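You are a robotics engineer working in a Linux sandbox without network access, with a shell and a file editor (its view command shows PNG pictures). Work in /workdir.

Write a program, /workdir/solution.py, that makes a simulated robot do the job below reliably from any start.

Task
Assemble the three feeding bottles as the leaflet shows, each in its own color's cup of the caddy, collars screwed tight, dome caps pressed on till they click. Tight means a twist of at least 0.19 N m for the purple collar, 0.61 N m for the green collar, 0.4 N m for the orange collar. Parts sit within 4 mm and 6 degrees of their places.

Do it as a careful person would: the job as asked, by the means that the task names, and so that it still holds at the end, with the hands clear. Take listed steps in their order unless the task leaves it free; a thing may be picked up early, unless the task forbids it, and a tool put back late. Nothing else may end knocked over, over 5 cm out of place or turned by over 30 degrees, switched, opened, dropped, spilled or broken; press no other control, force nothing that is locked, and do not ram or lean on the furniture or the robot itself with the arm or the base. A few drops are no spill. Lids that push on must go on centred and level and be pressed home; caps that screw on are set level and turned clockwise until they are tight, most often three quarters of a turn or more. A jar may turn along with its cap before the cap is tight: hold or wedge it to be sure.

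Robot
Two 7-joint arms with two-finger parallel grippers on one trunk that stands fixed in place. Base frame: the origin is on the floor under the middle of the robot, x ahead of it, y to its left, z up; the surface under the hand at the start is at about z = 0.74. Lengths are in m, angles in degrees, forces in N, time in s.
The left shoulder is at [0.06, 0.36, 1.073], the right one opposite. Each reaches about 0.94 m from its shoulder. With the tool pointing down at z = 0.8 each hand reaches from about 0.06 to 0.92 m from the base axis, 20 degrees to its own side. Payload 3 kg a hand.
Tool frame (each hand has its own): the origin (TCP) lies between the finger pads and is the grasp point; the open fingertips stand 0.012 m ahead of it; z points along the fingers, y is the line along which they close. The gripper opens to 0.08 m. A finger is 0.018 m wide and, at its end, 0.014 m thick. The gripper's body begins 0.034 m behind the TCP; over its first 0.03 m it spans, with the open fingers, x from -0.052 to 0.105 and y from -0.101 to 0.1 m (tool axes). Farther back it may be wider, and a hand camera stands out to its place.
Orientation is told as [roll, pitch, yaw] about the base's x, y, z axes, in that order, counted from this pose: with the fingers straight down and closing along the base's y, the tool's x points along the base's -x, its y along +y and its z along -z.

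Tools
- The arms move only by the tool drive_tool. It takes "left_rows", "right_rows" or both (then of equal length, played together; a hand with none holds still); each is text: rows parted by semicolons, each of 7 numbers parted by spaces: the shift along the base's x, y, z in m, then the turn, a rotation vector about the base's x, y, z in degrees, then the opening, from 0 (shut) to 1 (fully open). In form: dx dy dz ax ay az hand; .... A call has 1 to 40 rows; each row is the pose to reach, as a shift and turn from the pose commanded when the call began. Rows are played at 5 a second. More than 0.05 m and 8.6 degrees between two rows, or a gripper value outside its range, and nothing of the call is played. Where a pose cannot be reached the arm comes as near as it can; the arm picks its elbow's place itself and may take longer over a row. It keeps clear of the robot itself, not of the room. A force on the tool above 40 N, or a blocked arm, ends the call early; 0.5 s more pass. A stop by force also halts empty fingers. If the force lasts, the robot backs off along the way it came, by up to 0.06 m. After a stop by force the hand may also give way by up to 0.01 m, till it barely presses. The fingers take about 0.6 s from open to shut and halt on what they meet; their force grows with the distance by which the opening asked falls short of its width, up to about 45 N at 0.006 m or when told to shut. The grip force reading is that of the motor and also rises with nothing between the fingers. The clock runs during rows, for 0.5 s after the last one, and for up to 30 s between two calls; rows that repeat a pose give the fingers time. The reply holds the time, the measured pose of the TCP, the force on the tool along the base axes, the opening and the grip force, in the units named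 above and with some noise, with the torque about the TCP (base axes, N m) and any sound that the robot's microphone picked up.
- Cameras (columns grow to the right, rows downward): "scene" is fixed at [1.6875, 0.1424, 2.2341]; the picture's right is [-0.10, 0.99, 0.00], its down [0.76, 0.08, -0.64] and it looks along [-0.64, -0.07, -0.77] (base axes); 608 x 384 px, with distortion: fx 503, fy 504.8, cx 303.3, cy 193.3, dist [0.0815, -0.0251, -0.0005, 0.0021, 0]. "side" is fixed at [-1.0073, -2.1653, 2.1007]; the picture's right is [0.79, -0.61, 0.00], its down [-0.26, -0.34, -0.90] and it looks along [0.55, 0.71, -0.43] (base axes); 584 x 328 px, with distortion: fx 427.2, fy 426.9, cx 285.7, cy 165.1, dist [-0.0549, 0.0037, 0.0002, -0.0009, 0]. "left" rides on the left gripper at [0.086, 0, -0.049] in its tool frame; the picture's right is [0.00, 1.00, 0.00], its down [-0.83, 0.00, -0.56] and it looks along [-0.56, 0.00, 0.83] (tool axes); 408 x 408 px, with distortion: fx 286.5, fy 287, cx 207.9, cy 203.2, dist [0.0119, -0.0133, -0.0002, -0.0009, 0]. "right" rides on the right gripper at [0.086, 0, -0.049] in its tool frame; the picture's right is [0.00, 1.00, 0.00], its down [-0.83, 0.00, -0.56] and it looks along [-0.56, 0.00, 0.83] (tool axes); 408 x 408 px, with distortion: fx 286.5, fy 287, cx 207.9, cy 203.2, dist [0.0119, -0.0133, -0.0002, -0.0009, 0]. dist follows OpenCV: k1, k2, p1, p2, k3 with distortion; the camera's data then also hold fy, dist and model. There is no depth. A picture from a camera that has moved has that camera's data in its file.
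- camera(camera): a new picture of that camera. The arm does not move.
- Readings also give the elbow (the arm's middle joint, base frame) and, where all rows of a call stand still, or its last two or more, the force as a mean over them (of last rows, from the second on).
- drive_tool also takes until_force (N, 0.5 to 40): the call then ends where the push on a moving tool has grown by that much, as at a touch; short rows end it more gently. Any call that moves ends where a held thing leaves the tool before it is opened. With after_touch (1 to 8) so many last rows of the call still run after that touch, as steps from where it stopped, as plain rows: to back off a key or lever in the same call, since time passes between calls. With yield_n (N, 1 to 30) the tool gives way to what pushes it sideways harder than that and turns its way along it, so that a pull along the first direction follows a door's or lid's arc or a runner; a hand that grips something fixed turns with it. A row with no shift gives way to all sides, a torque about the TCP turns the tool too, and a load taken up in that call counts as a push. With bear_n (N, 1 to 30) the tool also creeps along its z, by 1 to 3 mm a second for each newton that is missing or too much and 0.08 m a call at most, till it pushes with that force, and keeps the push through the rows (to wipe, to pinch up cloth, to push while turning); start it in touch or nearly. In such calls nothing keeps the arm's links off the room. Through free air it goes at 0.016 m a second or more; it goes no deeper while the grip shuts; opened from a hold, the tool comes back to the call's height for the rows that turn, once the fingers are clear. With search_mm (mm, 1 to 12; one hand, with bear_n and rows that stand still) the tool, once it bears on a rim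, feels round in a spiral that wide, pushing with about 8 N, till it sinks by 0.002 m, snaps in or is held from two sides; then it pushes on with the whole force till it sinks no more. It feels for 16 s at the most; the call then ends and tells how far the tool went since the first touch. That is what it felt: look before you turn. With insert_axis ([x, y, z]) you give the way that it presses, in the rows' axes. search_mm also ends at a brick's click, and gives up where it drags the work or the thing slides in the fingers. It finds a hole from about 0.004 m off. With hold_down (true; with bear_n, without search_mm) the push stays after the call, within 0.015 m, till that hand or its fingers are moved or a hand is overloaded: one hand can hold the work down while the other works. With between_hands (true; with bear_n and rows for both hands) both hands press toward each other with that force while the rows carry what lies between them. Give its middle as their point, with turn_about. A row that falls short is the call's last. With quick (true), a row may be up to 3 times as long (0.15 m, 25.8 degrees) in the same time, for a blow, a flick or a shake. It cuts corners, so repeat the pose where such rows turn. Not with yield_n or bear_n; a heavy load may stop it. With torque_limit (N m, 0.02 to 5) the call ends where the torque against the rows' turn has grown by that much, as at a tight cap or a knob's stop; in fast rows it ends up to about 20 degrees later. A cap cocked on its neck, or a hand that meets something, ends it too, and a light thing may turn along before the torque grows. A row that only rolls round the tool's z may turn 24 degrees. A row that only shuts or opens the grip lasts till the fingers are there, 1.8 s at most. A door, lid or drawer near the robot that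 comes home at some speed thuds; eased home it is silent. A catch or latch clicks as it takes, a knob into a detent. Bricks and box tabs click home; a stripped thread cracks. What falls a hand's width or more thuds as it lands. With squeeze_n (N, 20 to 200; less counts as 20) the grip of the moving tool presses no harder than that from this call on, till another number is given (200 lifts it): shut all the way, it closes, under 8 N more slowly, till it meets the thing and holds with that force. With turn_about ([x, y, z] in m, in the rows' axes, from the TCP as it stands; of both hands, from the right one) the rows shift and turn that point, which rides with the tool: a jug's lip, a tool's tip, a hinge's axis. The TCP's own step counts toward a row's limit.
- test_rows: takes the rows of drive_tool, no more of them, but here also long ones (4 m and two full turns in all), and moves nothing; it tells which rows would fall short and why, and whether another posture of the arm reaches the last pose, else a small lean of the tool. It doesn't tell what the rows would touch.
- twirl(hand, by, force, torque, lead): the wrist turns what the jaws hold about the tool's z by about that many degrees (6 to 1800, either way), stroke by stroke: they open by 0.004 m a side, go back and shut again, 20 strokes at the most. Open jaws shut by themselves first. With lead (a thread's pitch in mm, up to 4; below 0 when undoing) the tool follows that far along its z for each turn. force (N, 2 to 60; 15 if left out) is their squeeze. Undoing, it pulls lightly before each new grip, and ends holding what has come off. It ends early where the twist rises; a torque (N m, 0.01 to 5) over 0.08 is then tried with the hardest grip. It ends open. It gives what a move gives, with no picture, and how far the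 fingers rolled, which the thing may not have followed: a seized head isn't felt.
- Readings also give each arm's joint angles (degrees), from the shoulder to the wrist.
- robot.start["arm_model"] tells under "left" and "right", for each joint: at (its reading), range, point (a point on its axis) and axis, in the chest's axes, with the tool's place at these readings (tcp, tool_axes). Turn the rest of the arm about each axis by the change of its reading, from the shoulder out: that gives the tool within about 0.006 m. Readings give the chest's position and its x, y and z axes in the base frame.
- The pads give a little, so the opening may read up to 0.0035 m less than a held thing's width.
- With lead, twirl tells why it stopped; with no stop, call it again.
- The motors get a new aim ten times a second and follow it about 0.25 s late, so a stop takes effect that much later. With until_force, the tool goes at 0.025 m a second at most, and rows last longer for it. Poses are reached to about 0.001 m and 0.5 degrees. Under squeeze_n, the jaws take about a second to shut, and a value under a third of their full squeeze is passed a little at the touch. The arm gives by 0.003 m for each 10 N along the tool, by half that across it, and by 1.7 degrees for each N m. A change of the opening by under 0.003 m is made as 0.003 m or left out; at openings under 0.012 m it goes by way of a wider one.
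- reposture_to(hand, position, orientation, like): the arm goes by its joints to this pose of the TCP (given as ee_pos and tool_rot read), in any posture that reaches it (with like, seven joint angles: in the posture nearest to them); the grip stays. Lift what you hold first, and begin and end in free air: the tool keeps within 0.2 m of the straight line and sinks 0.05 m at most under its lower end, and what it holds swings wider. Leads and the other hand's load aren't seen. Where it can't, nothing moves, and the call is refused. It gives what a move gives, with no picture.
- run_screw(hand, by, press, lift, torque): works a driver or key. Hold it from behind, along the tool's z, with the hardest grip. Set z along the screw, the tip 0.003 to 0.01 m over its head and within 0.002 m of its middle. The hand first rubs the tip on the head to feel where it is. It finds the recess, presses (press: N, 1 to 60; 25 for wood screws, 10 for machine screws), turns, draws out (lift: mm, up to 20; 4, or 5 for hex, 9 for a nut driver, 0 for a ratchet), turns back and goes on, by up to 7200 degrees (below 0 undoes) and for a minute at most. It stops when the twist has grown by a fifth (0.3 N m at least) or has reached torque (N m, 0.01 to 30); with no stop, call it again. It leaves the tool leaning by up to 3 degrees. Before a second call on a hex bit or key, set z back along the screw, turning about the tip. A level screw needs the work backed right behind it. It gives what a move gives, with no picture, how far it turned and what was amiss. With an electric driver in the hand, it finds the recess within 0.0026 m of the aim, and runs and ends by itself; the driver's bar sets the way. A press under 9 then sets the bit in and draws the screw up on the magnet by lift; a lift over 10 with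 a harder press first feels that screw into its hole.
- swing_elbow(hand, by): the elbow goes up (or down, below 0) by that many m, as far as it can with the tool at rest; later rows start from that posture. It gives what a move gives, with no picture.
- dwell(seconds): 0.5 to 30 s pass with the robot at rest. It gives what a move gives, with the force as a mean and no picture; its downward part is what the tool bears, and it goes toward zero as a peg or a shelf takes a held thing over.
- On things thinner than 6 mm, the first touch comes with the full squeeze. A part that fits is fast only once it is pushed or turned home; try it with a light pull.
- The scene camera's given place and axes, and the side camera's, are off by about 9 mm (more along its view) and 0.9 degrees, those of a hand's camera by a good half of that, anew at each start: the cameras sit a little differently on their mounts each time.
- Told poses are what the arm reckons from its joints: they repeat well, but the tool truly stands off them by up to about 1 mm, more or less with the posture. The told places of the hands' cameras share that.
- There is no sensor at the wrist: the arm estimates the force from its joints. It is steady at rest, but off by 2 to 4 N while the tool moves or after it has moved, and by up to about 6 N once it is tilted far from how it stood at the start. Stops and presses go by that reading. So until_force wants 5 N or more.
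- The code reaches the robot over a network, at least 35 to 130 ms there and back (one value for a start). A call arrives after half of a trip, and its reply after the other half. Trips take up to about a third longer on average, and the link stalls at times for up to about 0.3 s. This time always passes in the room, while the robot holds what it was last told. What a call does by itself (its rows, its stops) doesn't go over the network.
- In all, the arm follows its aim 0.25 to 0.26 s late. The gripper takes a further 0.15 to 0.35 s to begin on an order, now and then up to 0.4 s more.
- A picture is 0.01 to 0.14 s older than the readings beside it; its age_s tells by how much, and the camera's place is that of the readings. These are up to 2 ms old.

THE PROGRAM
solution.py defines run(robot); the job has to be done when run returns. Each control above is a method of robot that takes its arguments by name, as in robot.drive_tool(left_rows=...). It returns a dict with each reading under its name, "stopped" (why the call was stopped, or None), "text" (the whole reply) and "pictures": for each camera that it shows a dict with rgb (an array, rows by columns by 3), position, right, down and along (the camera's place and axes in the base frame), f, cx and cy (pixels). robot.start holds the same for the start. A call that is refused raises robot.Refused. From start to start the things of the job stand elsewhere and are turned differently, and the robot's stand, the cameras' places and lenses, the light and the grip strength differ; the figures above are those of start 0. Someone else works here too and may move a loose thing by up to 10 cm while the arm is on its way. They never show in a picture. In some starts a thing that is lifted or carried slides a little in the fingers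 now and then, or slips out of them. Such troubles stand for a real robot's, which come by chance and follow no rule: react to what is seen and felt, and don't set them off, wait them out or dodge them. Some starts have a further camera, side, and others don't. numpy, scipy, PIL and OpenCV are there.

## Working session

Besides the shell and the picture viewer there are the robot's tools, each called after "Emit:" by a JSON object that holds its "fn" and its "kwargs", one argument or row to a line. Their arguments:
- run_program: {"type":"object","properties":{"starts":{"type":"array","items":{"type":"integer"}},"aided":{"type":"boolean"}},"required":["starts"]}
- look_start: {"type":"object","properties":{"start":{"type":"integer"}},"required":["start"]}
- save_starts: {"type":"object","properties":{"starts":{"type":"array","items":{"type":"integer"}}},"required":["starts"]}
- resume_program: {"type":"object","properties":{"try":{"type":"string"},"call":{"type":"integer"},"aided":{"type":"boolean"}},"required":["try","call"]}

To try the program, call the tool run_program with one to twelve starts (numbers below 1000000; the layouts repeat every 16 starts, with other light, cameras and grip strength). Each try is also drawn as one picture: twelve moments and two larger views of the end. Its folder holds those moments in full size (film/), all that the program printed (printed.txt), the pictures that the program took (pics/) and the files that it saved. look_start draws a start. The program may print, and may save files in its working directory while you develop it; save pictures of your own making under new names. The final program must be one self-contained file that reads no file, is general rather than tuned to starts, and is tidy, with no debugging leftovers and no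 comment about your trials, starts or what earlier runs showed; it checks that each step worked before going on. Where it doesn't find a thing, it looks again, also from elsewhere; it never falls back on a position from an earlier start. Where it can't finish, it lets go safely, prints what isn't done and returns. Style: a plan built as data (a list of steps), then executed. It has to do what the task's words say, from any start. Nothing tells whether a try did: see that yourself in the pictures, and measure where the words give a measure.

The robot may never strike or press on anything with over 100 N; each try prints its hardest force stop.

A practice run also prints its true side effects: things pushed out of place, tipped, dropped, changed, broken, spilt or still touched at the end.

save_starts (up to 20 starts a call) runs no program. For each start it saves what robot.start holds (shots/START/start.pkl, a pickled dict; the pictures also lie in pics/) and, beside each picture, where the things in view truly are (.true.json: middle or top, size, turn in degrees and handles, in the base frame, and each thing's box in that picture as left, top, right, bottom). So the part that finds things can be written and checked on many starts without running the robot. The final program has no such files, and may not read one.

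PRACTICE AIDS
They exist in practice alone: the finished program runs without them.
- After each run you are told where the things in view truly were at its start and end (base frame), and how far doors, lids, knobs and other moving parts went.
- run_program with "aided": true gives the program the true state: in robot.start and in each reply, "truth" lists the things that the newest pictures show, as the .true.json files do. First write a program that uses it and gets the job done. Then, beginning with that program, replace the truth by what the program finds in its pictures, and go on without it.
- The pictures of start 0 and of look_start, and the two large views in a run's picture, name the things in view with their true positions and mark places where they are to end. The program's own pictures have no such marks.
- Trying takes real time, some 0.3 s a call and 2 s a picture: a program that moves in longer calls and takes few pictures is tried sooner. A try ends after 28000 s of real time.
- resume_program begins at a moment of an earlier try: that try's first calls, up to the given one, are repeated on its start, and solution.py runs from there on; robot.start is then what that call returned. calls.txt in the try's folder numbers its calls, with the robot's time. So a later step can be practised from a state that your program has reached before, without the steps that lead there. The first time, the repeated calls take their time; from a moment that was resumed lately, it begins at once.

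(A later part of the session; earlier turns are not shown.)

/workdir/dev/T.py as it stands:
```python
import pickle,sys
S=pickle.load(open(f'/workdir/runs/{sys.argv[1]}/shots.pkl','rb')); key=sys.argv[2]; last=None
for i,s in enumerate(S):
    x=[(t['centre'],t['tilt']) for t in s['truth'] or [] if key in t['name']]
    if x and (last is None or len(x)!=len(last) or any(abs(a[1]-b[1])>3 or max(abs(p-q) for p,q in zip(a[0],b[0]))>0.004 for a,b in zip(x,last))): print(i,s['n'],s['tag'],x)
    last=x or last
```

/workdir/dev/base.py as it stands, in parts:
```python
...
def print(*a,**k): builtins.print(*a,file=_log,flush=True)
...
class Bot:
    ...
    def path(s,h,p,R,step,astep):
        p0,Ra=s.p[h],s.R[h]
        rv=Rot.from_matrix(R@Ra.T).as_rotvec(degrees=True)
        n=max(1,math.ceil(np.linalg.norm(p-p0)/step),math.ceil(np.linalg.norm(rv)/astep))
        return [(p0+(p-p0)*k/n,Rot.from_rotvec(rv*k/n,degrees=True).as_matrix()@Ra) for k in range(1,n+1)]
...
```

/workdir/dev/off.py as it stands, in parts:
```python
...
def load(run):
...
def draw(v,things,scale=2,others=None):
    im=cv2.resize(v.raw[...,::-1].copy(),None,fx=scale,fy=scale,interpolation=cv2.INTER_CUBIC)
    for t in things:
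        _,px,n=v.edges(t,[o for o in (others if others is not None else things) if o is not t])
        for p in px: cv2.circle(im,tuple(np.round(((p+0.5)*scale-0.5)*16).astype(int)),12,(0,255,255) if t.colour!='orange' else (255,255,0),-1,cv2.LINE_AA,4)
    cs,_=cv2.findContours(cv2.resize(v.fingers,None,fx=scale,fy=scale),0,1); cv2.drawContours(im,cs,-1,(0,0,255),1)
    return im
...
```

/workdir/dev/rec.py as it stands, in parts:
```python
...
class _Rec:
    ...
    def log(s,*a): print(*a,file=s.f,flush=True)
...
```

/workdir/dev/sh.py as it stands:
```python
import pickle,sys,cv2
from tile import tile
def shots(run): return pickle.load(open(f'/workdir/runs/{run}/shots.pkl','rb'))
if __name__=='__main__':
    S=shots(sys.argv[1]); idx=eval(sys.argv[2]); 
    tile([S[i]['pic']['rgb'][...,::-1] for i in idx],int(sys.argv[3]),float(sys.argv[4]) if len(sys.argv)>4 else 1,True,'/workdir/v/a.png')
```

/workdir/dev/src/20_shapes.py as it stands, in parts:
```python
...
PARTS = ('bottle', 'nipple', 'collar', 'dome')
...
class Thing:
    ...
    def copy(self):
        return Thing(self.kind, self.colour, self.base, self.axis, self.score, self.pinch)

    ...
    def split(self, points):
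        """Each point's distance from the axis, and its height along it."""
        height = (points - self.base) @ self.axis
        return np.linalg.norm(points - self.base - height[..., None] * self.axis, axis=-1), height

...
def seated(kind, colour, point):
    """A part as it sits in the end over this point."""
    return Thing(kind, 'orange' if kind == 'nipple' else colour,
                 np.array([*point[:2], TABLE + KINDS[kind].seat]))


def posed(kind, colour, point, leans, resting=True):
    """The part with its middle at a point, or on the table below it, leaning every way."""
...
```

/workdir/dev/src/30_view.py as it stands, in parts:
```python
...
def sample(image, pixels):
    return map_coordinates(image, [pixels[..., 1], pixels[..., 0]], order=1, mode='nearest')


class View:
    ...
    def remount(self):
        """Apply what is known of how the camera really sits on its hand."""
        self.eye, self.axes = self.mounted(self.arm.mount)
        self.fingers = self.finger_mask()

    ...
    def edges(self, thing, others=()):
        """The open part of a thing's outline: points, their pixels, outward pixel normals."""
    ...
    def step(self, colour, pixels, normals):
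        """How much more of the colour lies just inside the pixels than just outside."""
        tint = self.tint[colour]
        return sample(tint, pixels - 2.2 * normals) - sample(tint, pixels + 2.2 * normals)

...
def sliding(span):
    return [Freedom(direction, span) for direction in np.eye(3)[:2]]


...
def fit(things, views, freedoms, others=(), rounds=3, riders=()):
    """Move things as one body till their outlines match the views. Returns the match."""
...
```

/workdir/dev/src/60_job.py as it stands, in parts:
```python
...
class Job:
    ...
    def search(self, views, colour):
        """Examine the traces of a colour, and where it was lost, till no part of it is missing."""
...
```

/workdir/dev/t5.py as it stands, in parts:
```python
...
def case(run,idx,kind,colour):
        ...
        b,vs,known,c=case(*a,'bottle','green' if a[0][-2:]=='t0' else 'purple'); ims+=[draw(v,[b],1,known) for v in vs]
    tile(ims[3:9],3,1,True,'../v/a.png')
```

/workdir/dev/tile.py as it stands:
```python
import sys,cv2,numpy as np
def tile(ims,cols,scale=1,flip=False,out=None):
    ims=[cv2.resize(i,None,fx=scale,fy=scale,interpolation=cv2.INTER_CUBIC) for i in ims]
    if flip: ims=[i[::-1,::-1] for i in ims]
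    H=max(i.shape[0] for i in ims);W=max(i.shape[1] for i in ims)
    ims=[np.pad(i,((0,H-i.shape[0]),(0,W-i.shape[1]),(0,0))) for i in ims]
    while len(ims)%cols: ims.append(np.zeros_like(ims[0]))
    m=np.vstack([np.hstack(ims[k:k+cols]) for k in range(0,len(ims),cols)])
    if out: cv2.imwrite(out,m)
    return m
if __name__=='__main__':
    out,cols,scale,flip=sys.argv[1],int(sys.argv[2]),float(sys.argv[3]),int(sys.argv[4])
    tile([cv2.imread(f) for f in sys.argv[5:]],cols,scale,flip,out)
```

Emit:
{"fn": "run_program", "kwargs": {
  "starts": [2,3,5,11,12,15],
  "aided": true
}}

```text
start 2: the program ran to its end; ended at 1582 s after 910 calls; force stops 0; side effects: none; picture: runs/039_start2/film.png
truly, at the start (base frame, m): bottle caddy middle [0.853, 0.124, 0.758], turned 93.0 degrees; purple feeding bottle middle [0.673, -0.052, 0.793], turned 84.0 degrees; bottle nipple middle [0.801, -0.319, 0.762], turned 15.0 degrees; green feeding bottle middle [0.846, -0.233, 0.793], turned 133.0 degrees; bottle nipple middle [0.718, 0.056, 0.762], turned -118.0 degrees; orange feeding bottle middle [0.584, 0.135, 0.793], turned -172.0 degrees; bottle nipple middle [0.726, -0.386, 0.762], turned -61.0 degrees; purple collar middle [0.501, 0.006, 0.752], turned 0.0 degrees; purple dome cap middle [0.805, 0.385, 0.76], turned 148.0 degrees; green collar middle [0.675, 0.335, 0.752], turned 29.0 degrees; green dome cap middle [0.651, -0.185, 0.76], turned 160.0 degrees; orange collar middle [0.719, -0.295, 0.752], turned -51.0 degrees; orange dome cap middle [0.668, 0.152, 0.76], turned 96.0 degrees
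truly, at the end (base frame, m): bottle caddy middle [0.814, 0.14, 0.758], turned 79.0 degrees; purple feeding bottle middle [0.797, 0.057, 0.802], turned 95.0 degrees; bottle nipple middle [0.83, 0.224, 0.872], turned 160.0 degrees; green feeding bottle middle [0.641, 0.403, 0.793], turned -11.0 degrees; bottle nipple middle [0.642, 0.402, 0.862], turned 106.0 degrees; orange feeding bottle middle [0.829, 0.223, 0.802], turned -47.0 degrees; bottle nipple middle [0.726, -0.386, 0.762], turned -61.0 degrees; purple collar middle [0.501, 0.006, 0.752], turned 0.0 degrees; purple dome cap middle [0.805, 0.385, 0.76], turned 148.0 degrees; green collar middle [0.641, 0.403, 0.846], turned 44.0 degrees; green dome cap middle [0.651, -0.185, 0.76], turned 160.0 degrees; orange collar middle [0.829, 0.223, 0.856], turned -63.0 degrees; orange dome cap middle [0.829, 0.223, 0.882], turned 96.0 degrees
bottle on the green cup: something on the table has been moved
nipple on the purple cup: the purple cup is out of reach
nipple on the purple cup: the purple cup is out of reach
nipple on the purple cup: the purple cup is out of reach
nipple on the purple cup: the purple cup is out of reach
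nipple on the purple cup: the purple cup is out of reach
nipple on the purple cup: the purple cup is out of reach
nipple on the purple cup: the purple cup is out of reach
nipple on the purple cup: the purple cup is out of reach
nipple on the orange cup: test drop of nipple 1
green collar tight: test drop of green bottle 3
green collar tight: something on the table has been moved
recovering: something on the table has been moved
green collar tight: something on the table has been moved
green collar tight: something on the table has been moved
green collar tight: something on the table has been moved
green collar tight: something on the table has been moved
green collar tight: something on the table has been moved
green collar tight: something on the table has been moved
collar on the orange cup: test drop of orange collar 1
Not done: nipple on the purple cup; collar on the purple cup; purple collar screwed down; purple collar tight; green collar tight; dome on the purple cup; dome on the green cup

start 3: the program ran to its end; ended at 2857 s after 1494 calls; force stops 1, the hardest at 40 N; side effects: fb purple dome is still touched; picture: runs/039_start3/film.png
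truly, at the start (base frame, m): bottle caddy middle [0.681, -0.172, 0.758], turned -84.0 degrees; purple feeding bottle middle [0.744, 0.092, 0.793], turned -164.0 degrees; bottle nipple middle [0.718, -0.362, 0.762], turned 42.0 degrees; green feeding bottle middle [0.686, -0.515, 0.793], turned -111.0 degrees; bottle nipple middle [0.538, -0.016, 0.762], turned 2.0 degrees; orange feeding bottle middle [0.843, 0.145, 0.793], turned -161.0 degrees; bottle nipple middle [0.546, -0.268, 0.762], turned 157.0 degrees; purple collar middle [0.453, -0.533, 0.752], turned 51.0 degrees; purple dome cap middle [0.504, -0.095, 0.76], turned 162.0 degrees; green collar middle [0.561, 0.112, 0.752], turned -116.0 degrees; green dome cap middle [0.414, -0.114, 0.76], turned -127.0 degrees; orange collar middle [0.842, -0.485, 0.752], turned -44.0 degrees; orange dome cap middle [0.456, -0.255, 0.76], turned -61.0 degrees; leaflet middle [0.915, -0.16, 0.873], turned -91.0 degrees
truly, at the end (base frame, m): bottle caddy middle [0.683, -0.173, 0.758], turned -83.0 degrees; purple feeding bottle middle [0.622, 0.452, 0.794], turned 51.0 degrees; bottle nipple middle [0.718, -0.362, 0.762], turned 42.0 degrees; green feeding bottle middle [0.683, -0.171, 0.802], turned 74.0 degrees; bottle nipple middle [0.623, 0.451, 0.863], turned -140.0 degrees; orange feeding bottle middle [0.599, -0.46, 0.793], turned 65.0 degrees; bottle nipple middle [0.682, -0.172, 0.872], turned -56.0 degrees; purple collar middle [0.623, 0.451, 0.847], turned 173.0 degrees; purple dome cap middle [0.623, 0.45, 0.873], turned -72.0 degrees; green collar middle [0.683, -0.171, 0.856], turned 157.0 degrees; green dome cap middle [0.414, -0.113, 0.76], turned -126.0 degrees; orange collar middle [0.842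, -0.485, 0.752], turned -44.0 degrees; orange dome cap middle [0.456, -0.255, 0.76], turned -61.0 degrees
table has been moved
collar on the purple cup: something on the table has been moved
dome on the purple cup: test drop of purple dome 1
dome on the purple cup: the purple dome does not sit right
recovering: something on the table has been moved
recovering: something on the table has been moved
dome on the purple cup: something on the table has been moved
recovering: something on the table has been moved
recovering: something on the table has been moved
dome on the purple cup: the left hand is not free
recovering: something on the table has been moved
recovering: something on the table has been moved
dome on the purple cup: the left hand is not free
recovering: something on the table has been moved
recovering: something on the table has been moved
dome on the purple cup: the left hand is not free
recovering: the hand has met something
recovering: something on the table has been moved
dome on the purple cup: the left hand is not free
recovering: something on the table has been moved
recovering: something on the table has been moved
dome on the purple cup: the left hand is not free
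recovering: something on the table has been moved
recovering: something on the table has been moved
dome on the green cup: the left hand is not free
recovering: something on the table has been moved
recovering: something on the table has been moved
dome on the green cup: something on the table has been moved
recovering: the hand has met something
recovering: the hand has met something
dome on the green cup: the left hand is not free
recovering: the hand has met something
recovering: the hand has met something
dome on the green cup: the left hand is not free
recovering: the hand has met something
recovering: the hand has met something
dome on the green cup: the left hand is not free
recovering: the hand has met something
recovering: the hand has met something
dome on the green cup: the left hand is not free
recovering: the hand has met something
recovering: the hand has met something
dome on the green cup: the left hand is not free
recovering: the hand has met something
recovering: the hand has met something
dome on the green cup: the left hand is not free
recovering: the hand has met something
recovering: the hand has met something
clearing the hands: the hand has met something
Not done: bottle on the orange cup; nipple on the orange cup; collar on the orange cup; orange collar screwed down; orange collar tight; dome on the purple cup; dome on the green cup; dome on the orange cup

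start 5: the program ran to its end; ended at 1298 s after 816 calls; force stops 0; side effects: none; picture: runs/039_start5/film.png
truly, at the start (base frame, m): bottle caddy middle [0.708, -0.162, 0.758], turned -86.0 degrees; purple feeding bottle middle [0.524, 0.257, 0.793], turned -48.0 degrees; bottle nipple middle [0.801, -0.292, 0.762], turned 97.0 degrees; green feeding bottle middle [0.585, -0.207, 0.793], turned -152.0 degrees; bottle nipple middle [0.599, -0.096, 0.762], turned 144.0 degrees; orange feeding bottle middle [0.689, 0.163, 0.793], turned 26.0 degrees; bottle nipple middle [0.48, 0.004, 0.762], turned -89.0 degrees; purple collar middle [0.454, -0.232, 0.752], turned 154.0 degrees; purple dome cap middle [0.708, 0.035, 0.76], turned 12.0 degrees; green collar middle [0.531, 0.164, 0.752], turned -91.0 degrees; green dome cap middle [0.586, -0.465, 0.76], turned -78.0 degrees; orange collar middle [0.721, -0.437, 0.752], turned 162.0 degrees; orange dome cap middle [0.443, -0.118, 0.76], turned -2.0 degrees; leaflet middle [0.914, -0.04, 0.873], turned -91.0 degrees
truly, at the end (base frame, m): bottle caddy middle [0.709, -0.162, 0.758], turned -86.0 degrees; purple feeding bottle middle [0.701, -0.078, 0.802], turned 72.0 degrees; bottle nipple middle [0.715, -0.247, 0.872], turned -106.0 degrees; green feeding bottle middle [0.709, -0.161, 0.802], turned 6.0 degrees; bottle nipple middle [0.701, -0.079, 0.872], turned -75.0 degrees; orange feeding bottle middle [0.714, -0.247, 0.802], turned 155.0 degrees; bottle nipple middle [0.709, -0.162, 0.872], turned 48.0 degrees; purple collar middle [0.701, -0.078, 0.856], turned 99.0 degrees; purple dome cap middle [0.701, -0.078, 0.882], turned -6.0 degrees; green collar middle [0.709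, -0.161, 0.856], turned -179.0 degrees; green dome cap middle [0.709, -0.161, 0.882], turned -30.0 degrees; orange collar middle [0.714, -0.247, 0.856], turned 116.0 degrees; orange dome cap middle [0.714, -0.247, 0.882], turned -4.0 degrees
bottle on the purple cup: something on the table has been moved
bottle on the orange cup: test drop of orange bottle 1
collar on the purple cup: test drop of purple collar 1
collar on the purple cup: test drop of purple collar 1
collar on the purple cup: something on the table has been moved
Done.

start 11: the program ran to its end; ended at 2003 s after 1203 calls; force stops 0; side effects: none; picture: runs/039_start11/film.png
truly, at the start (base frame, m): bottle caddy middle [0.63, -0.122, 0.758], turned -82.0 degrees; purple feeding bottle middle [0.66, 0.065, 0.793], turned 12.0 degrees; bottle nipple middle [0.439, -0.482, 0.762], turned 71.0 degrees; green feeding bottle middle [0.518, -0.281, 0.793], turned 5.0 degrees; bottle nipple middle [0.643, 0.223, 0.762], turned -89.0 degrees; orange feeding bottle middle [0.774, -0.131, 0.793], turned 59.0 degrees; bottle nipple middle [0.802, -0.253, 0.762], turned -151.0 degrees; purple collar middle [0.532, -0.496, 0.752], turned -139.0 degrees; purple dome cap middle [0.567, 0.203, 0.76], turned 170.0 degrees; green collar middle [0.741, -0.005, 0.752], turned -12.0 degrees; green dome cap middle [0.853, -0.543, 0.76], turned 115.0 degrees; orange collar middle [0.791, -0.363, 0.752], turned 54.0 degrees; orange dome cap middle [0.576, 0.066, 0.76], turned 114.0 degrees
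truly, at the end (base frame, m): bottle caddy middle [0.623, -0.119, 0.758], turned -79.0 degrees; purple feeding bottle middle [0.402, -0.039, 0.793], turned 62.0 degrees; bottle nipple middle [0.639, -0.203, 0.872], turned -84.0 degrees; green feeding bottle middle [0.622, -0.12, 0.802], turned 177.0 degrees; bottle nipple middle [0.402, -0.039, 0.862], turned -57.0 degrees; orange feeding bottle middle [0.639, -0.202, 0.802], turned -57.0 degrees; bottle nipple middle [0.622, -0.119, 0.872], turned 29.0 degrees; purple collar middle [0.402, -0.039, 0.846], turned -69.0 degrees; purple dome cap middle [0.567, 0.203, 0.76], turned 170.0 degrees; green collar middle [0.622, -0.12, 0.856], turned -77.0 degrees; green dome cap middle [0.622, -0.12, 0.882], turned 153.0 degrees; orange collar middle [0.639, -0.202, 0.856], turned 19.0 degrees; orange dome cap middle [0.639, -0.202, 0.882], turned 120.0 degrees
bottle on the green cup: something on the table has been moved
bottle on the orange cup: test drop of orange bottle 1
collar on the purple cup: test drop of purple collar 1
collar on the purple cup: something on the table has been moved
purple collar screwed down: the purple collar has not gone down its thread
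purple collar screwed down: the purple collar has not gone down its thread
purple collar tight: test drop of purple bottle 3
purple collar tight: something on the table has been moved
purple collar tight: something on the table has been moved
purple collar tight: the purple assembly is not where it was
purple collar tight: something on the table has been moved
purple collar tight: something on the table has been moved
purple collar tight: something on the table has been moved
purple collar tight: something on the table has been moved
Not done: purple collar tight; dome on the purple cup

start 12: the program ran to its end; ended at 1657 s after 985 calls; force stops 1, the hardest at 40 N; side effects: fb green collar on the floor; picture: runs/039_start12/film.png
truly, at the start (base frame, m): bottle caddy middle [0.656, -0.051, 0.758], turned 0.0 degrees; purple feeding bottle middle [0.653, 0.134, 0.793], turned -139.0 degrees; bottle nipple middle [0.411, -0.227, 0.762], turned -66.0 degrees; green feeding bottle middle [0.476, -0.122, 0.793], turned -5.0 degrees; bottle nipple middle [0.672, 0.294, 0.762], turned 34.0 degrees; orange feeding bottle middle [0.789, 0.205, 0.793], turned -12.0 degrees; bottle nipple middle [0.676, -0.213, 0.762], turned 50.0 degrees; purple collar middle [0.774, -0.447, 0.752], turned 45.0 degrees; purple dome cap middle [0.437, -0.007, 0.76], turned -74.0 degrees; green collar middle [0.458, 0.113, 0.752], turned -38.0 degrees; green dome cap middle [0.348, -0.34, 0.76], turned -96.0 degrees; orange collar middle [0.5, -0.264, 0.752], turned 78.0 degrees; orange dome cap middle [0.581, -0.21, 0.76], turned 2.0 degrees
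truly, at the end (base frame, m): bottle caddy middle [0.657, -0.051, 0.758], turned 0.0 degrees; purple feeding bottle middle [0.571, -0.051, 0.802], turned -136.0 degrees; bottle nipple middle [0.572, -0.051, 0.872], turned 90.0 degrees; green feeding bottle middle [0.657, -0.051, 0.802], turned -48.0 degrees; bottle nipple middle [0.741, -0.051, 0.872], turned 152.0 degrees; orange feeding bottle middle [0.742, -0.052, 0.802], turned 112.0 degrees; bottle nipple middle [0.657, -0.052, 0.872], turned 69.0 degrees; purple collar middle [0.571, -0.051, 0.856], turned -6.0 degrees; purple dome cap middle [0.571, -0.051, 0.883], turned -136.0 degrees; green collar middle [4.957, 4.42, 0.027], turned -133.0 degrees; green dome cap middle [0.348, -0.34, 0.76], turned -96.0 degrees; orange collar middle [0.742, -0.052, 0.856], turned 12.0 degrees; orange dome cap middle [0.742, -0.052, 0.882], turned 10.0 degrees
bottle on the purple cup: stopped in row 10 (left hand): the force on the tool passed its limit at 40 N (the readings are from after the stop); the commanded pose is now the measured one
recovering: test drop of purple bottle 1
bottle on the green cup: test drop of green bottle 1
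bottle on the green cup: something on the table has been moved
nipple on the orange cup: the fingers do not hold the nipple
collar on the green cup: test drop of green collar 1
collar on the green cup: the green collar cannot be reached
collar on the green cup: the green collar cannot be reached
collar on the green cup: the green collar cannot be reached
collar on the green cup: the green collar cannot be reached
collar on the green cup: the green collar cannot be reached
collar on the green cup: the green collar cannot be reached
collar on the green cup: the green collar cannot be reached
Not done: collar on the green cup; green collar screwed down; green collar tight; dome on the green cup

start 15: the program ran to its end; ended at 1550 s after 440 calls; force stops 0; side effects: fb purple bottle is still touched; picture: runs/039_start15/film.png
truly, at the start (base frame, m): bottle caddy middle [0.685, -0.052, 0.758], turned -90.0 degrees; purple feeding bottle middle [0.862, 0.24, 0.793], turned -55.0 degrees; bottle nipple middle [0.566, 0.025, 0.762], turned -170.0 degrees; green feeding bottle middle [0.696, -0.447, 0.793], turned 157.0 degrees; bottle nipple middle [0.443, 0.023, 0.762], turned 176.0 degrees; orange feeding bottle middle [0.398, 0.209, 0.793], turned 169.0 degrees; bottle nipple middle [0.43, -0.202, 0.762], turned -87.0 degrees; purple collar middle [0.673, -0.287, 0.752], turned 73.0 degrees; purple dome cap middle [0.69, 0.19, 0.76], turned 112.0 degrees; green collar middle [0.547, 0.209, 0.752], turned 34.0 degrees; green dome cap middle [0.518, -0.095, 0.76], turned -147.0 degrees; orange collar middle [0.519, -0.222, 0.752], turned -16.0 degrees; orange dome cap middle [0.596, 0.363, 0.76], turned 122.0 degrees
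truly, at the end (base frame, m): bottle caddy middle [0.685, -0.052, 0.758], turned -90.0 degrees; purple feeding bottle middle [0.334, -0.5, 1.051], turned -90.0 degrees; bottle nipple middle [0.431, -0.018, 0.762], turned 99.0 degrees; green feeding bottle middle [0.684, -0.052, 0.802], turned -169.0 degrees; bottle nipple middle [0.444, 0.023, 0.762], turned 178.0 degrees; orange feeding bottle middle [0.685, -0.135, 0.802], turned 153.0 degrees; bottle nipple middle [0.43, -0.202, 0.762], turned -87.0 degrees; purple collar middle [0.673, -0.287, 0.752], turned 73.0 degrees; purple dome cap middle [0.69, 0.19, 0.76], turned 112.0 degrees; green collar middle [0.547, 0.209, 0.752], turned 34.0 degrees; green dome cap middle [0.518, -0.095, 0.76], turned -147.0 degrees; orange collar middle [0.519, -0.222, 0.752], turned -16.0 degrees; orange dome cap middle [0.596, 0.363, 0.76], turned 122.0 degrees
no free place for the nipple
recovering: there is no free place for the nipple
nipple on the green cup: the right hand is not free
recovering: there is no free place for the nipple
recovering: there is no free place for the nipple
nipple on the green cup: the right hand is not free
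recovering: there is no free place for the nipple
recovering: there is no free place for the nipple
nipple on the green cup: the right hand is not free
recovering: there is no free place for the nipple
recovering: there is no free place for the nipple
nipple on the green cup: the right hand is not free
recovering: there is no free place for the nipple
recovering: there is no free place for the nipple
nipple on the green cup: the right hand is not free
recovering: there is no free place for the nipple
recovering: there is no free place for the nipple
nipple on the orange cup: the right hand is not free
recovering: there is no free place for the nipple
recovering: there is no free place for the nipple
nipple on the orange cup: the right hand is not free
recovering: there is no free place for the nipple
recovering: there is no free place for the nipple
nipple on the orange cup: the right hand is not free
recovering: there is no free place for the nipple
recovering: there is no free place for the nipple
nipple on the orange cup: the right hand is not free
recovering: there is no free place for the nipple
recovering: there is no free place for the nipple
nipple on the orange cup: the right hand is not free
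recovering: there is no free place for the nipple
recovering: there is no free place for the nipple
nipple on the orange cup: the right hand is not free
recovering: there is no free place for the nipple
recovering: there is no free place for the nipple
nipple on the orange cup: the right hand is not free
recovering: there is no free place for the nipple
recovering: there is no free place for the nipple
nipple on the orange cup: the right hand is not free
recovering: there is no free place for the nipple
recovering: there is no free place for the nipple
clearing the hands: there is no free place for the nipple
Not done: nipple on the purple cup; nipple on the green cup; nipple on the orange cup; collar on the purple cup; purple collar screwed down; purple collar tight; collar on the green cup; green collar screwed down; green collar tight; collar on the orange cup; orange collar screwed down; orange collar tight; dome on the purple cup; dome on the green cup; dome on the orange cup
```

```bash
cd /workdir/dev; cat > E.sh <<'E'
#!/bin/sh
# events of one run: E.sh RUN [first] [count]
grep -E "^(!!|\*\*|  -- examine|== shove|  -- check_seat False)" /workdir/runs/$1/log.txt | grep -v "test drop" | sed 's/  -- examine/ ex/; s/setback in //; s/something on the table has been moved/MOVED/; s/stopped in row//; s/; the commanded.*//' | sed -E 's/ +/ /g' | cut -c1-140 | uniq -c | sed -E 's/^ +1 //' | tail -n +${2:-1} | head -${3:-20}
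E
chmod +x E.sh; grep -E "bring_caddy|take_stock|aim_point.*cup|sight True .* cup" ../runs/039_start2/log.txt | head -9 | cut -c1-200; ./E.sh 039_start2 12 12; echo; ./E.sh 039_start3 1 22; echo; ./E.sh 039_start15 1 10
```

```text
== bring_caddy
  -- sight True green cup [0.8525 0.1249 0.749 ] lean=0.0 s=0.77 err=[-0.5  0.9  0. ] tilt=0
  -- sight True green cup [0.853  0.1243 0.749 ] lean=0.0 s=0.48 err=[-0.   0.3  0. ] tilt=0
  -- aim_point [0.7965 0.0572 0.749 ] purple cup [0.7965 0.0572 0.749 ] lean=0.0 s=0.87 err=[-0.3  1.6  0. ] tilt=0
  -- take_stock 11 loose, missing [] cup green cup [0.8146 0.1405 0.749 ] lean=0.0 s=0.91 err=[1.6 1.5 0. ] tilt=0
  -- aim_point [0.813  0.1401 0.749 ] green cup [0.813  0.1401 0.749 ] lean=0.0 s=0.80 err=[0.  1.1 0. ] tilt=0
  -- aim_point [0.8291 0.2231 0.749 ] orange cup [0.8291 0.2231 0.749 ] lean=0.0 s=0.76 err=[-0.2  0.6  0. ] tilt=0
  -- take_stock 9 loose, missing [] cup green cup [0.8142 0.1405 0.749 ] lean=0.0 s=0.84 err=[1.2 1.5 0. ] tilt=0
  -- take_stock 9 loose, missing [] cup green cup [0.8143 0.1406 0.749 ] lean=0.0 s=0.84 err=[1.3 1.6 0. ] tilt=0
      5 !! take MOVED
** dropped orange collar 9 of 12
 ex True orange [0.661 0.158 0.762] orange dome [0.6598 0.1587 0.74 ] lean=0.0 s=0.80 err=[-0.2 0.7 0.5] tilt=0
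 ex True orange [0.697 0.112 0.759] orange collar [0.7009 0.1137 0.74 ] lean=0.0 s=0.98 err=[-0.1 0.7 -0.1] tilt=0

 -- check_seat False green bottle [ 0.6786 -0.1787 0.749 ] lean=0.0 s=0.05 err=[ -6.4 336.3 9. ] tilt=0
!! seat the fingers do not hold the green bottle
 ex True green [ 0.682 -0.513 0.762] green bottle [ 0.6859 -0.5158 0.74 ] lean=0.0 s=0.65 err=[ 0.9 -0.8 0. ] tilt=0
** dropped orange bottle 8 of 11
 ex True orange [ 0.711 -0.217 0.785] orange bottle [ 0.6815 -0.2763 0.7783] lean=60.9 s=0.83 err=[ 1.7 -1.2 1. ] tilt=61
 ex True orange [ 0.6 -0.46 0.759] orange bottle [ 0.5544 -0.4535 0.768 ] lean=90.0 s=0.93 err=[ 1.5 -0.4 0. ] tilt=90
!! set_down MOVED
 ex False orange [ 0.593 -0.454 0.761] 
 ex False orange [0.961 0.117 0.767] 
 ex False orange [ 0.593 -0.455 0.759] 
!! seat no bottle is in sight
 ex False orange [ 0.593 -0.454 0.761] 
 ex False orange [0.956 0.107 0.777] 
 ex False orange [ 0.593 -0.455 0.758] 
!! seat no bottle is in sight
 ex False orange [ 0.593 -0.454 0.761] 
 ex False orange [0.96 0.116 0.768] 
 ex False orange [ 0.594 -0.455 0.758] 
!! seat no bottle is in sight
 ex False orange [ 0.593 -0.454 0.761] 
 ex False orange [0.961 0.117 0.767] 
 ex False orange [ 0.593 -0.455 0.759] 

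** dropped nipple 3 of 6
 ex True orange [0.69 0.04 0.859] nipple [0.6852 0.0349 0.8657] lean=177.7 s=0.77 err=[ -0.4 -0.8 -28.9] tilt=0
!! take the nipple is not where it was
!! take MOVED
!! take the nipple is not where it was
      3 !! set_down MOVED
!! take the right hand is not free
      2 !! set_down MOVED
!! take the right hand is not free
      2 !! set_down MOVED
```

```bash
cd /workdir/dev; f=../runs/039_start3/log.txt; n=$(grep -n 'check_seat False green' $f | head -1 | cut -d: -f1); sed -n "$((n-24)),$((n))p" $f | sed -E 's/ F=\[[^]]*\] Tz=[-0-9.]*//; s/ q=\[[^]]*\]//' | cut -c1-150 | grep -v "pic\| 4r p.*[0-9] $"; echo;  n=$(grep -n 'setback in set_down' $f | head -1 | cut -d: -f1); sed -n "$((n-8)),$((n+62))p" $f | sed -E 's/ F=\[[^]]*\] Tz=[-0-9.]*//; s/ q=\[[^]]*\]//' | grep -E "^(  --|==|!!)|pic|until" | cut -c1-170 | tr '\n' '|' | sed 's/|#[0-9]* pic/ pic/g' | tr '|' '\n'
```

```text
  -- sight True green bottle [ 0.6868 -0.5156  0.74  ] lean=0.0 s=0.60 err=[ 0.8 -0.6  0. ] tilt=0
#72 [126] R 9r p=[0.6865, -0.5166, 0.8421] r=[-0.2, -0.2, -14.0] w=0.0589 {'until_force': 6.0}
#73 [127] R 4r p=[0.6864, -0.5166, 0.8422] r=[-0.2, -0.2, -14.0] w=0.0432 {'squeeze_n': 20}
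    >> stopped in row 1 (right hand): the force on the tool passed its limit at 40 N (the readings are from after the stop); the commanded pose is now
== put_on right green
#75 [134] R 10r p=[0.6821, -0.1721, 0.9803] r=[-0.2, -0.2, 36.6] w=0.0 
#76 [135] R 3r p=[0.6819, -0.1733, 0.9075] r=[-0.2, -0.2, 36.6] w=0.0 
  -- see_held green bottle [ 0.6814 -0.1724  0.8053] lean=0.0 s=0.60 err=[ -3.6 342.6  65.3] tilt=0 in tool [  0.2   1.4 102.2] [-0.2 -0.2]
  -- aim_point [ 0.6831 -0.1729  0.749 ] green cup [ 0.6831 -0.1729  0.749 ] lean=0.0 s=0.89 err=[ 2.1 -0.9  0. ] tilt=0
#78 [136] R 2r p=[0.6841, -0.174, 0.884] r=[-0.2, -0.2, 36.6] w=0.0 
#81 [142] R 11r p=[0.6844, -0.174, 0.8414] r=[-0.2, -0.2, 36.6] w=0.0 {'until_force': 6.0}
#84 [147] R 2r p=[0.684, -0.1741, 0.905] r=[-0.3, -0.4, 36.9] w=0.0159 
  -- check_seat False green bottle [ 0.6786 -0.1787  0.749 ] lean=0.0 s=0.05 err=[ -6.4 336.3   9. ] tilt=0

== set_down right pic 57 right
  -- see_held orange bottle [ 0.5553 -0.4537  0.9521] lean=90.0 s=0.73 err=[ 2.3 -0.7  0.1] tilt=90 in tool [87.8  0.5 50.1] [-49.6  -0. ] pic 58 right
!! setback in set_down something on the table has been moved
== recover
== set_down right pic 59 right
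  -- see_held orange bottle [ 0.6014 -0.4594  0.8785] lean=0.9 s=0.72 err=[ 0.8 -0.1  0.5] tilt=1 in tool [89.1  1.9 51.3] [-49.9  -0. ] pic 60 right
#245 [459] R 31r p=[0.5982, -0.4601, 0.8565] r=[-0.1, -60.6, -60.3] w=0.0429 {'until_force': 10.0}
#246 [461] R 6r p=[0.5986, -0.4606, 0.8433] r=[-0.1, -60.6, -60.3] w=0.0429 {'until_force': 6.0} pic 61 left pic 62 right pic 63 left pic 64 right pic 65 left pic 66 right pic 67 right pic 68 right pic 69 right
  -- examine False orange [ 0.593 -0.454  0.761]  pic 70 left pic 71 left pic 72 left
  -- examine False orange [0.961 0.117 0.767] 
```

```bash
cd /workdir/dev; f=../runs/039_start3/log.txt; grep -A1 -E "^#(69|70|72|73|74) " $f | cut -c1-420; python T.py 039_start3 "green feeding" | head -3; f=../runs/039_start12/log.txt; n=$(grep -n '40 N' $f | head -1 | cut -d: -f1); sed -n "$((n-12)),$((n+2))p" $f | cut -c1-220
```

```text
#69 [120] R 4r p=[0.687, -0.5152, 0.8767] r=[-0.3, -0.2, -14.0] F=[2.8, -0.8, 1.4] Tz=-0.03 w=0.0589 q=[-5, 31, -10, 106, 7, 44, -4] 
#70 [122] R 4r p=[0.687, -0.5154, 0.8754] r=[-0.3, -0.2, -14.0] F=[1.6, 0.3, 0.2] Tz=0.05 w=0.0589 q=[-5, 31, -10, 106, 7, 44, -4] 
#71 [123] R 4r p=[0.6869, -0.5152, 0.8765] r=[-0.3, -0.2, -14.0] F=[1.1, 0.3, 0.8] Tz=-0.11 w=0.0589 q=[-5, 31, -10, 106, 7, 44, -4] 
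#72 [126] R 9r p=[0.6865, -0.5166, 0.8421] r=[-0.2, -0.2, -14.0] F=[1.5, -0.4, 0.8] Tz=0.06 w=0.0589 q=[-5, 35, -9, 105, 8, 40, -5] {'until_force': 6.0}
#73 [127] R 4r p=[0.6864, -0.5166, 0.8422] r=[-0.2, -0.2, -14.0] F=[2.2, -0.8, 0.5] Tz=0.06 w=0.0432 q=[-5, 35, -9, 105, 8, 40, -5] {'squeeze_n': 20}
    >> stopped in row 1 (right hand): the force on the tool passed its limit at 40 N (the readings are from after the stop); the commanded pose is now the measured one
--
#74 [130] R 4r p=[0.6867, -0.5169, 0.9788] r=[-0.2, -0.4, -14.0] F=[1.9, 1.1, 0.1] Tz=0.08 w=0.0049 q=[-4, 22, -11, 103, 5, 55, -3] 
#75 [134] R 10r p=[0.6821, -0.1721, 0.9803] r=[-0.2, -0.2, 36.6] F=[2.3, 0.0, 0.5] Tz=0.03 w=0.0 q=[12, 22, 6, 102, -3, 56, -18] 
0 4  [([0.686, -0.515, 0.793], 0)]
31 123 put_on [([0.682, -0.172, 0.858], 0)]
32 130 put_on [([0.68, -0.173, 0.802], 0)]
== put_on left purple
#48 [84] L 3r p=[0.6538, 0.1341, 0.9693] r=[-0.1, -0.2, -20.6] F=[-0.8, 0.7, -0.6] Tz=0.06 w=0.0437 q=[8, 21, 14, 106, -6, 53, 4] 
#49 [86] L 6r p=[0.5726, -0.0513, 0.9692] r=[0.0, -0.3, -38.7] F=[-0.9, 0.0, 0.2] Tz=0.04 w=0.0437 q=[21, 26, 20, 100, -11, 56, 7] 
#50 [88] L 3r p=[0.5732, -0.051, 0.9076] r=[0.0, -0.1, -38.6] F=[-1.7, 1.3, -0.6] Tz=0.04 w=0.0436 q=[22, 31, 19, 102, -13, 49, 8] 
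#51 pic 14 left
  -- see_held purple bottle [ 0.5729 -0.0506  0.807 ] lean=0.1 s=0.82 err=[-0.1  0.3  1. ] tilt=0 in tool [6.000e-01 1.000e-01 1.006e+02] [-0.2 -0.1]
  -- aim_point [ 0.5709 -0.0508  0.749 ] purple cup [ 0.5709 -0.0508  0.749 ] lean=0.0 s=0.82 err=[-0.1  0.2  0. ] tilt=0
#52 [89] L 2r p=[0.5709, -0.0509, 0.8818] r=[-0.1, -0.1, -38.6] F=[-2.4, 0.2, 0.4] Tz=0.08 w=0.0436 q=[21, 33, 20, 103, -15, 46, 9] 
#53 [90] L 4r p=[0.5713, -0.0516, 0.8826] r=[-0.1, -0.1, -38.6] F=[-1.4, 0.4, 0.1] Tz=0.0 w=0.0436 q=[21, 33, 20, 102, -15, 47, 9] 
#54 [91] L 4r p=[0.5723, -0.0514, 0.8818] r=[-0.1, -0.1, -38.6] F=[-1.0, 0.9, -0.6] Tz=0.01 w=0.0436 q=[21, 34, 20, 102, -15, 47, 9] 
#55 [93] L 4r p=[0.5711, -0.051, 0.8817] r=[-0.1, -0.1, -38.6] F=[-1.6, -0.5, -0.4] Tz=0.02 w=0.0436 q=[21, 33, 20, 103, -15, 47, 9] 
#56 [95] L 11r p=[0.5713, -0.0509, 0.8515] r=[-0.1, -0.1, -38.6] F=[-0.6, -0.5, 0.4] Tz=0.09 w=0.0437 q=[22, 36, 19, 102, -16, 44, 10] {'until_force': 6.0}
    >> stopped in row 10 (left hand): the force on the tool passed its limit at 40 N (the readings are from after the stop); the commanded pose is now the measured one
!! setback in put_on stopped in row 10 (left hand): the force on the tool passed its limit at 40 N (the readings are from after the stop); the commanded pose is now the measured one
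== recover
```

```bash
cd /workdir/dev; python sh.py 039_start3 "[58,67,68,69]" 4 0.9
```

```text
(no output)
```

View /workdir/v/a.png

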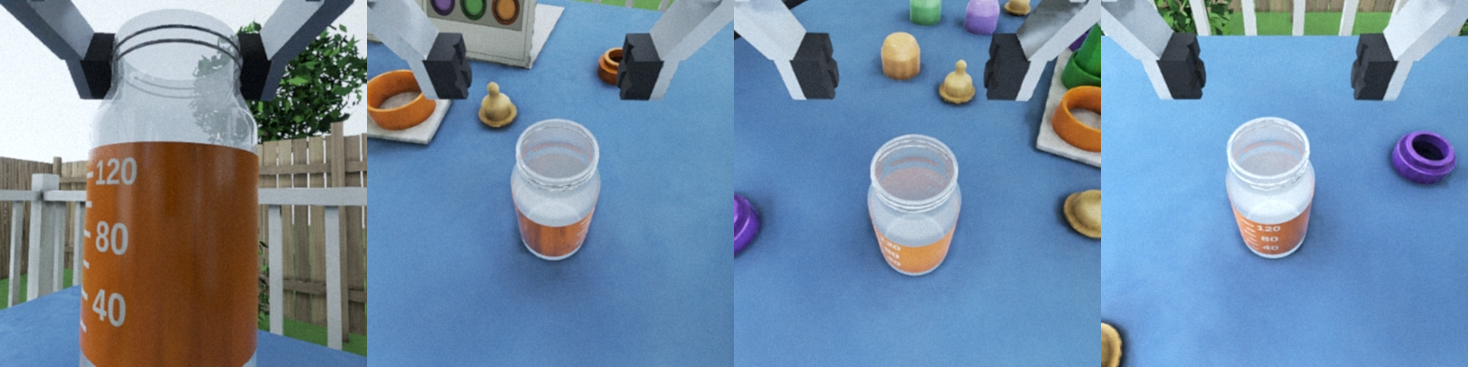

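```bash
cd /workdir/dev; python - <<'E'
from t5 import *
b,vs,known,c=case('039_start3',[67,68,69],'bottle','orange')
o=list(posed('bottle','orange',c,(0,)))[0]
print(fit([o],vs,sliding(0.005),known),o.base)
for v in vs:
    _,px,n=v.edges(o,known); print(len(px),v.step('orange',px,n).mean().round(2), np.round(np.median(sample(v.saturation,px-3*n)),2),np.round(np.median(sample(v.saturation,px+3*n)),2))
tile([np.uint8(255*np.dstack([v.tint['orange']]*3)) for v in vs]+[draw(v,[o],1,known) for v in vs],3,0.8,True,'../v/a.png')
E
```

```text
039_start3 [67, 68, 69] 0 trace [ -8.   3. -35.] | lean 60 s=0.55 err [105. 171.  -5.] 10 t 8
0.39005962025206203 [ 0.6  -0.46  0.74]
102 0.31 0.23 0.43
98 0.49 0.33 0.44
102 0.38 0.31 0.43
```

View /workdir/v/a.png

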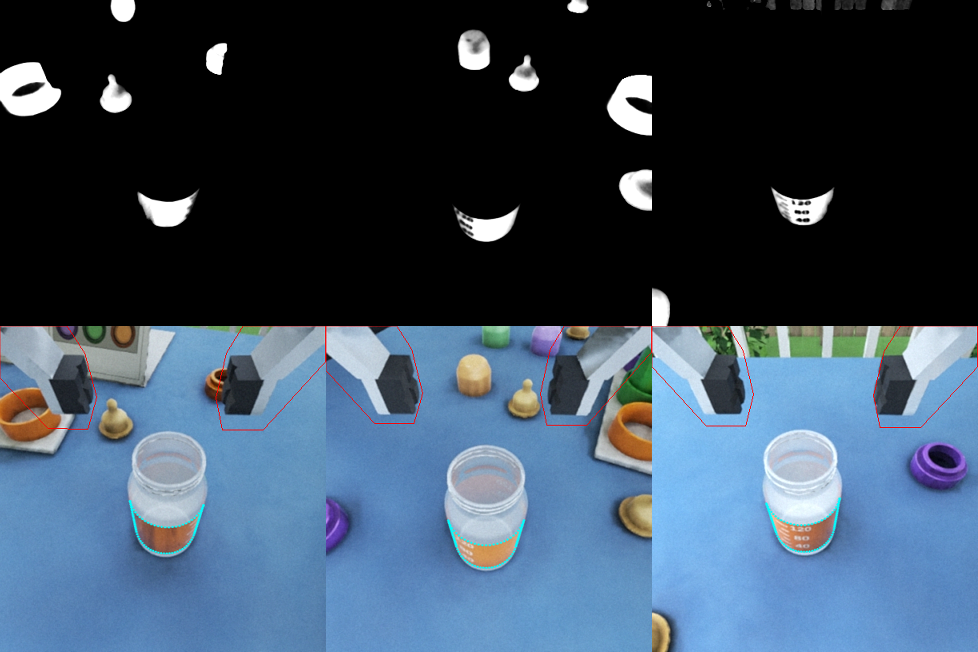

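```bash
cd /workdir/dev; f=../runs/039_start3/log.txt; n=$(grep -n 'dome does not sit right' $f | head -1 | cut -d: -f1); sed -n "$((n-52)),$((n))p" $f | sed -E 's/ Tz=[-0-9.]*//; s/ q=\[[^]]*\]//' | grep -E "^(  --|==|!!|    >>)|pic|until|squeeze" | cut -c1-190; ./E.sh 039_start3 | grep -c . ; ./E.sh 039_start3 30 40 | grep -v "ex False\|no bottle"; echo; ./E.sh 039_start11 5 14; ./E.sh 039_start12 2 14
```

```text
#1239 pic 364 left
#1242 pic 365 left
  -- examine True purple [0.457 0.04  0.76 ] purple dome [0.4609 0.0414 0.74  ] lean=0.0 s=0.72 err=[-0.1  0.4  0.5] tilt=0
== take left purple dome
    >> left hand out of reach, approached as far as the arm can: row 1
#1245 pic 366 left
  -- sight True purple dome [0.4612 0.0414 0.74  ] lean=0.0 s=0.57 err=[0.2 0.4 0.5] tilt=0
#1246 [2470] L 32r p=[0.4611, 0.0417, 0.8101] r=[0.3, 0.1, -38.3] F=[0.9, 0.1, 2.1] w=0.0655 {'until_force': 10.0}
#1250 pic 367 left
  -- sight True purple dome [0.4615 0.0412 0.74  ] lean=0.0 s=0.75 err=[0.5 0.2 0.5] tilt=0
#1254 [2482] L 12r p=[0.4608, 0.0418, 0.7658] r=[0.3, 0.1, -38.3] F=[0.3, -0.3, 2.2] w=0.0655 {'until_force': 6.0}
#1255 [2485] L 4r p=[0.4609, 0.0417, 0.7653] r=[0.3, 0.1, -38.3] F=[1.3, -0.2, 2.0] w=0.0473 {'squeeze_n': 20}
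== put_on left purple
#1258 pic 368 left
  -- see_held purple dome [ 0.6758 -0.0854  0.9253] lean=0.4 s=0.55 err=[-0.3 -0.3  0.8] tilt=0 in tool [-0.8  0.  24.2] [0.1 0.3]
  -- sight True purple collar [ 0.6741 -0.0866  0.8437] lean=0.0 s=0.81 err=[ 1.1 -0.6 -0.4] tilt=0
  -- aim_point [ 0.6741 -0.0866  0.8437] 
#1263 [2496] L 5r p=[0.6727, -0.0862, 0.8875] r=[0.1, -0.2, -35.9] F=[0.5, 1.8, 2.0] w=0.0496 {'until_force': 6.0}
    >> stopped in row 5 (left hand): touch
== press_home left
#1264 [2498] L 4r p=[0.6727, -0.0862, 0.8875] r=[0.1, -0.2, -35.9] F=[0.4, 1.6, 1.5] w=0.0493 {'squeeze_n': 200}
    >> heard: snap
#1274 pic 369 left
  -- check_seat False purple dome [ 0.6727 -0.0858  0.8622] lean=0.0 s=0.30 err=[-0.3  1.2  0.7] tilt=0
#1275 [2512] L 14r p=[0.6732, -0.0853, 0.8862] r=[0.0, 0.0, -35.9] F=[1.3, 0.6, 0.9] w=0.0653 {'until_force': 6.0}
#1276 [2514] L 4r p=[0.6731, -0.0856, 0.8863] r=[0.0, 0.0, -35.9] F=[1.2, 0.7, 1.2] w=0.0496 {'squeeze_n': 20}
!! setback in seat the purple dome does not sit right
20
!! take MOVED
!! take MOVED
!! take MOVED
** dropped purple dome 4 of 7
 ex True purple [ 0.418 -0.172 0.766] purple dome [ 0.4197 -0.1732 0.781 ] lean=180.0 s=0.77 err=[ 1.7 -1.2 0.5] tilt=180
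 ex True purple [0.48 0.02 0.768] purple dome [0.4604 0.0499 0.765 ] lean=90.0 s=0.72 err=[-0. 0.5 0. ] tilt=90
 ex True purple [0.457 0.04 0.76 ] purple dome [0.4609 0.0414 0.74 ] lean=0.0 s=0.72 err=[-0.1 0.4 0.5] tilt=0
 -- check_seat False purple dome [ 0.6727 -0.0858 0.8622] lean=0.0 s=0.30 err=[-0.3 1.2 0.7] tilt=0
!! seat the purple dome does not sit right
      2 !! set_down MOVED
!! take MOVED
      2 !! set_down MOVED
!! take the left hand is not free
      2 !! set_down MOVED
!! take the left hand is not free
      2 !! set_down MOVED
!! take the left hand is not free
!! set_down the hand has met something
!! set_down MOVED
!! take the left hand is not free
      2 !! set_down MOVED
!! take the left hand is not free
      2 !! set_down MOVED
!! take the left hand is not free

 ex True orange [ 0.68 -0.459 0.78 ] orange bottle [ 0.6797 -0.459 0.74 ] lean=0.0 s=0.50 err=[0.7 1. 0. ] tilt=0
** dropped purple collar 10 of 13
 ex True purple [ 0.523 -0.062 0.761] purple collar [ 0.5281 -0.0604 0.7638] lean=180.0 s=0.92 err=[ 0.1 1.6 -0.1] tilt=180
!! set_down MOVED
 ex True purple [0.422 0.14 0.768] purple collar [0.4321 0.1415 0.767 ] lean=90.0 s=0.96 err=[-0.8 -0.4 1. ] tilt=90
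 ex True purple [0.42 0.059 0.752] purple collar [0.419 0.0614 0.74 ] lean=0.0 s=0.98 err=[-1. -0.6 -0.1] tilt=0
 -- check_seat False purple collar [ 0.6107 -0.0389 0.8407] lean=0.0 s=0.70 err=[-1.3 2.1 -3.4] tilt=0
!! run_down the purple collar has not gone down its thread
 -- check_seat False purple collar [ 0.6058 -0.0346 0.8428] lean=0.0 s=0.84 err=[ 0.8 1.4 -1.3] tilt=0
!! run_down the purple collar has not gone down its thread
** dropped purple bottle nipple purple collar 6 of 9
 ex True purple [ 0.649 -0.002 0.837] purple assembly [ 0.5981 -0.0426 0.7685] lean=40.5 s=0.78 err=[-0. 1.1 0.9] tilt=41
      2 !! take MOVED
!! take the purple assembly is not where it was
** dropped purple bottle 3 of 6
 ex True purple [0.472 0.065 0.771] purple bottle [0.5071 0.0942 0.768 ] lean=90.0 s=0.76 err=[-0.2 -0.4 0. ] tilt=90
 ex True purple [ 0.385 -0.011 0.762] purple dome [ 0.3921 -0.0096 0.74 ] lean=0.0 s=0.89 err=[ 2.1 -0.6 0.5] tilt=0
 ex True purple [0.5 0.261 0.768] purple bottle [0.5178 0.2953 0.7701] lean=90.2 s=0.92 err=[-0.8 0.3 2.9] tilt=90
 ex True purple [0.501 0.259 0.78 ] purple bottle [0.5017 0.2575 0.74 ] lean=0.0 s=0.73 err=[-0.3 0.5 0. ] tilt=0
** dropped green bottle 3 of 6
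 ex True green [ 0.693 -0.028 0.789] green bottle [ 0.63 -0.0604 0.7912] lean=78.5 s=0.90 err=[ 1.9 -0.8 -0.2] tilt=78
!! set_down MOVED
 ex True green [0.47 0.24 0.755] green bottle [0.4569 0.2199 0.74 ] lean=0.0 s=0.74 err=[-1.1 -0.1 0. ] tilt=0
 -- check_seat False nipple [ 0.7407 -0.0497 0.8527] lean=0.0 s=0.63 err=[-0.3 0.3 3.4] tilt=0
!! seat the fingers do not hold the nipple
** dropped green collar 4 of 7
 ex False green [0.96 0.15 0.75] 
 ex False green [ 0.66 -0.052 0.77 ] 
```

```bash
cd /workdir/dev; python - <<'E'
import re,glob,collections,numpy as np
D=collections.defaultdict(list)
for f in glob.glob('/workdir/runs/0[23]*/log.txt'):
    for l in open(f):
        m=re.search(r'check_seat (True|False) (.*?) \[.*s=([\d.]+)',l)
        if m: D[m.group(2)].append((float(m.group(3)),m.group(1)=='True'))
for k in sorted(D): s=np.array([x[0] for x in D[k]]); print(k,len(s),np.percentile(s,[0,10,50]).round(2),'false:',[x[0] for x in D[k] if not x[1]])
E
python - <<'E'
import sys; sys.path.insert(0,'/workdir/dev')
import os; os.chdir('/workdir/dev')
from off import *
import ast
r='/workdir/runs/039_start3'; arms,V=load(r)
M=ast.literal_eval([l for l in open(r+'/log.txt') if 'align_cameras [' in l][-1].split('align_cameras ')[1])
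for a,m in zip(arms.values(),M): a.mount=np.r_[np.array(m[:3])/1000,np.radians(m[3:])]
v=V[369]; v.remount(); d=seated('dome','purple',np.array([0.6727,-0.0858])); O=[seated(k,'purple',d.base) for k in PARTS[:3]]
tile([draw(v,[d],1,O),np.uint8(255*np.dstack([v.tint['purple']]*3)),V[368].raw[...,::-1].copy()],3,1.2,True,'../v/a.png')
E
```

```text
green bottle 37 [0.05 0.66 0.73] false: [0.05]
green collar 67 [0.46 0.68 0.79] false: [0.87]
green dome 19 [0.46 0.49 0.62] false: []
nipple 86 [0.44 0.59 0.74] false: [0.63, 0.52]
orange bottle 33 [0.64 0.75 0.82] false: []
orange collar 63 [0.48 0.64 0.81] false: [0.49, 0.71]
orange dome 18 [0.38 0.41 0.64] false: []
purple bottle 37 [0.66 0.71 0.78] false: []
purple collar 63 [0.48 0.7  0.76] false: [0.7, 0.84]
purple dome 18 [0.3  0.42 0.64] false: [0.3]
```

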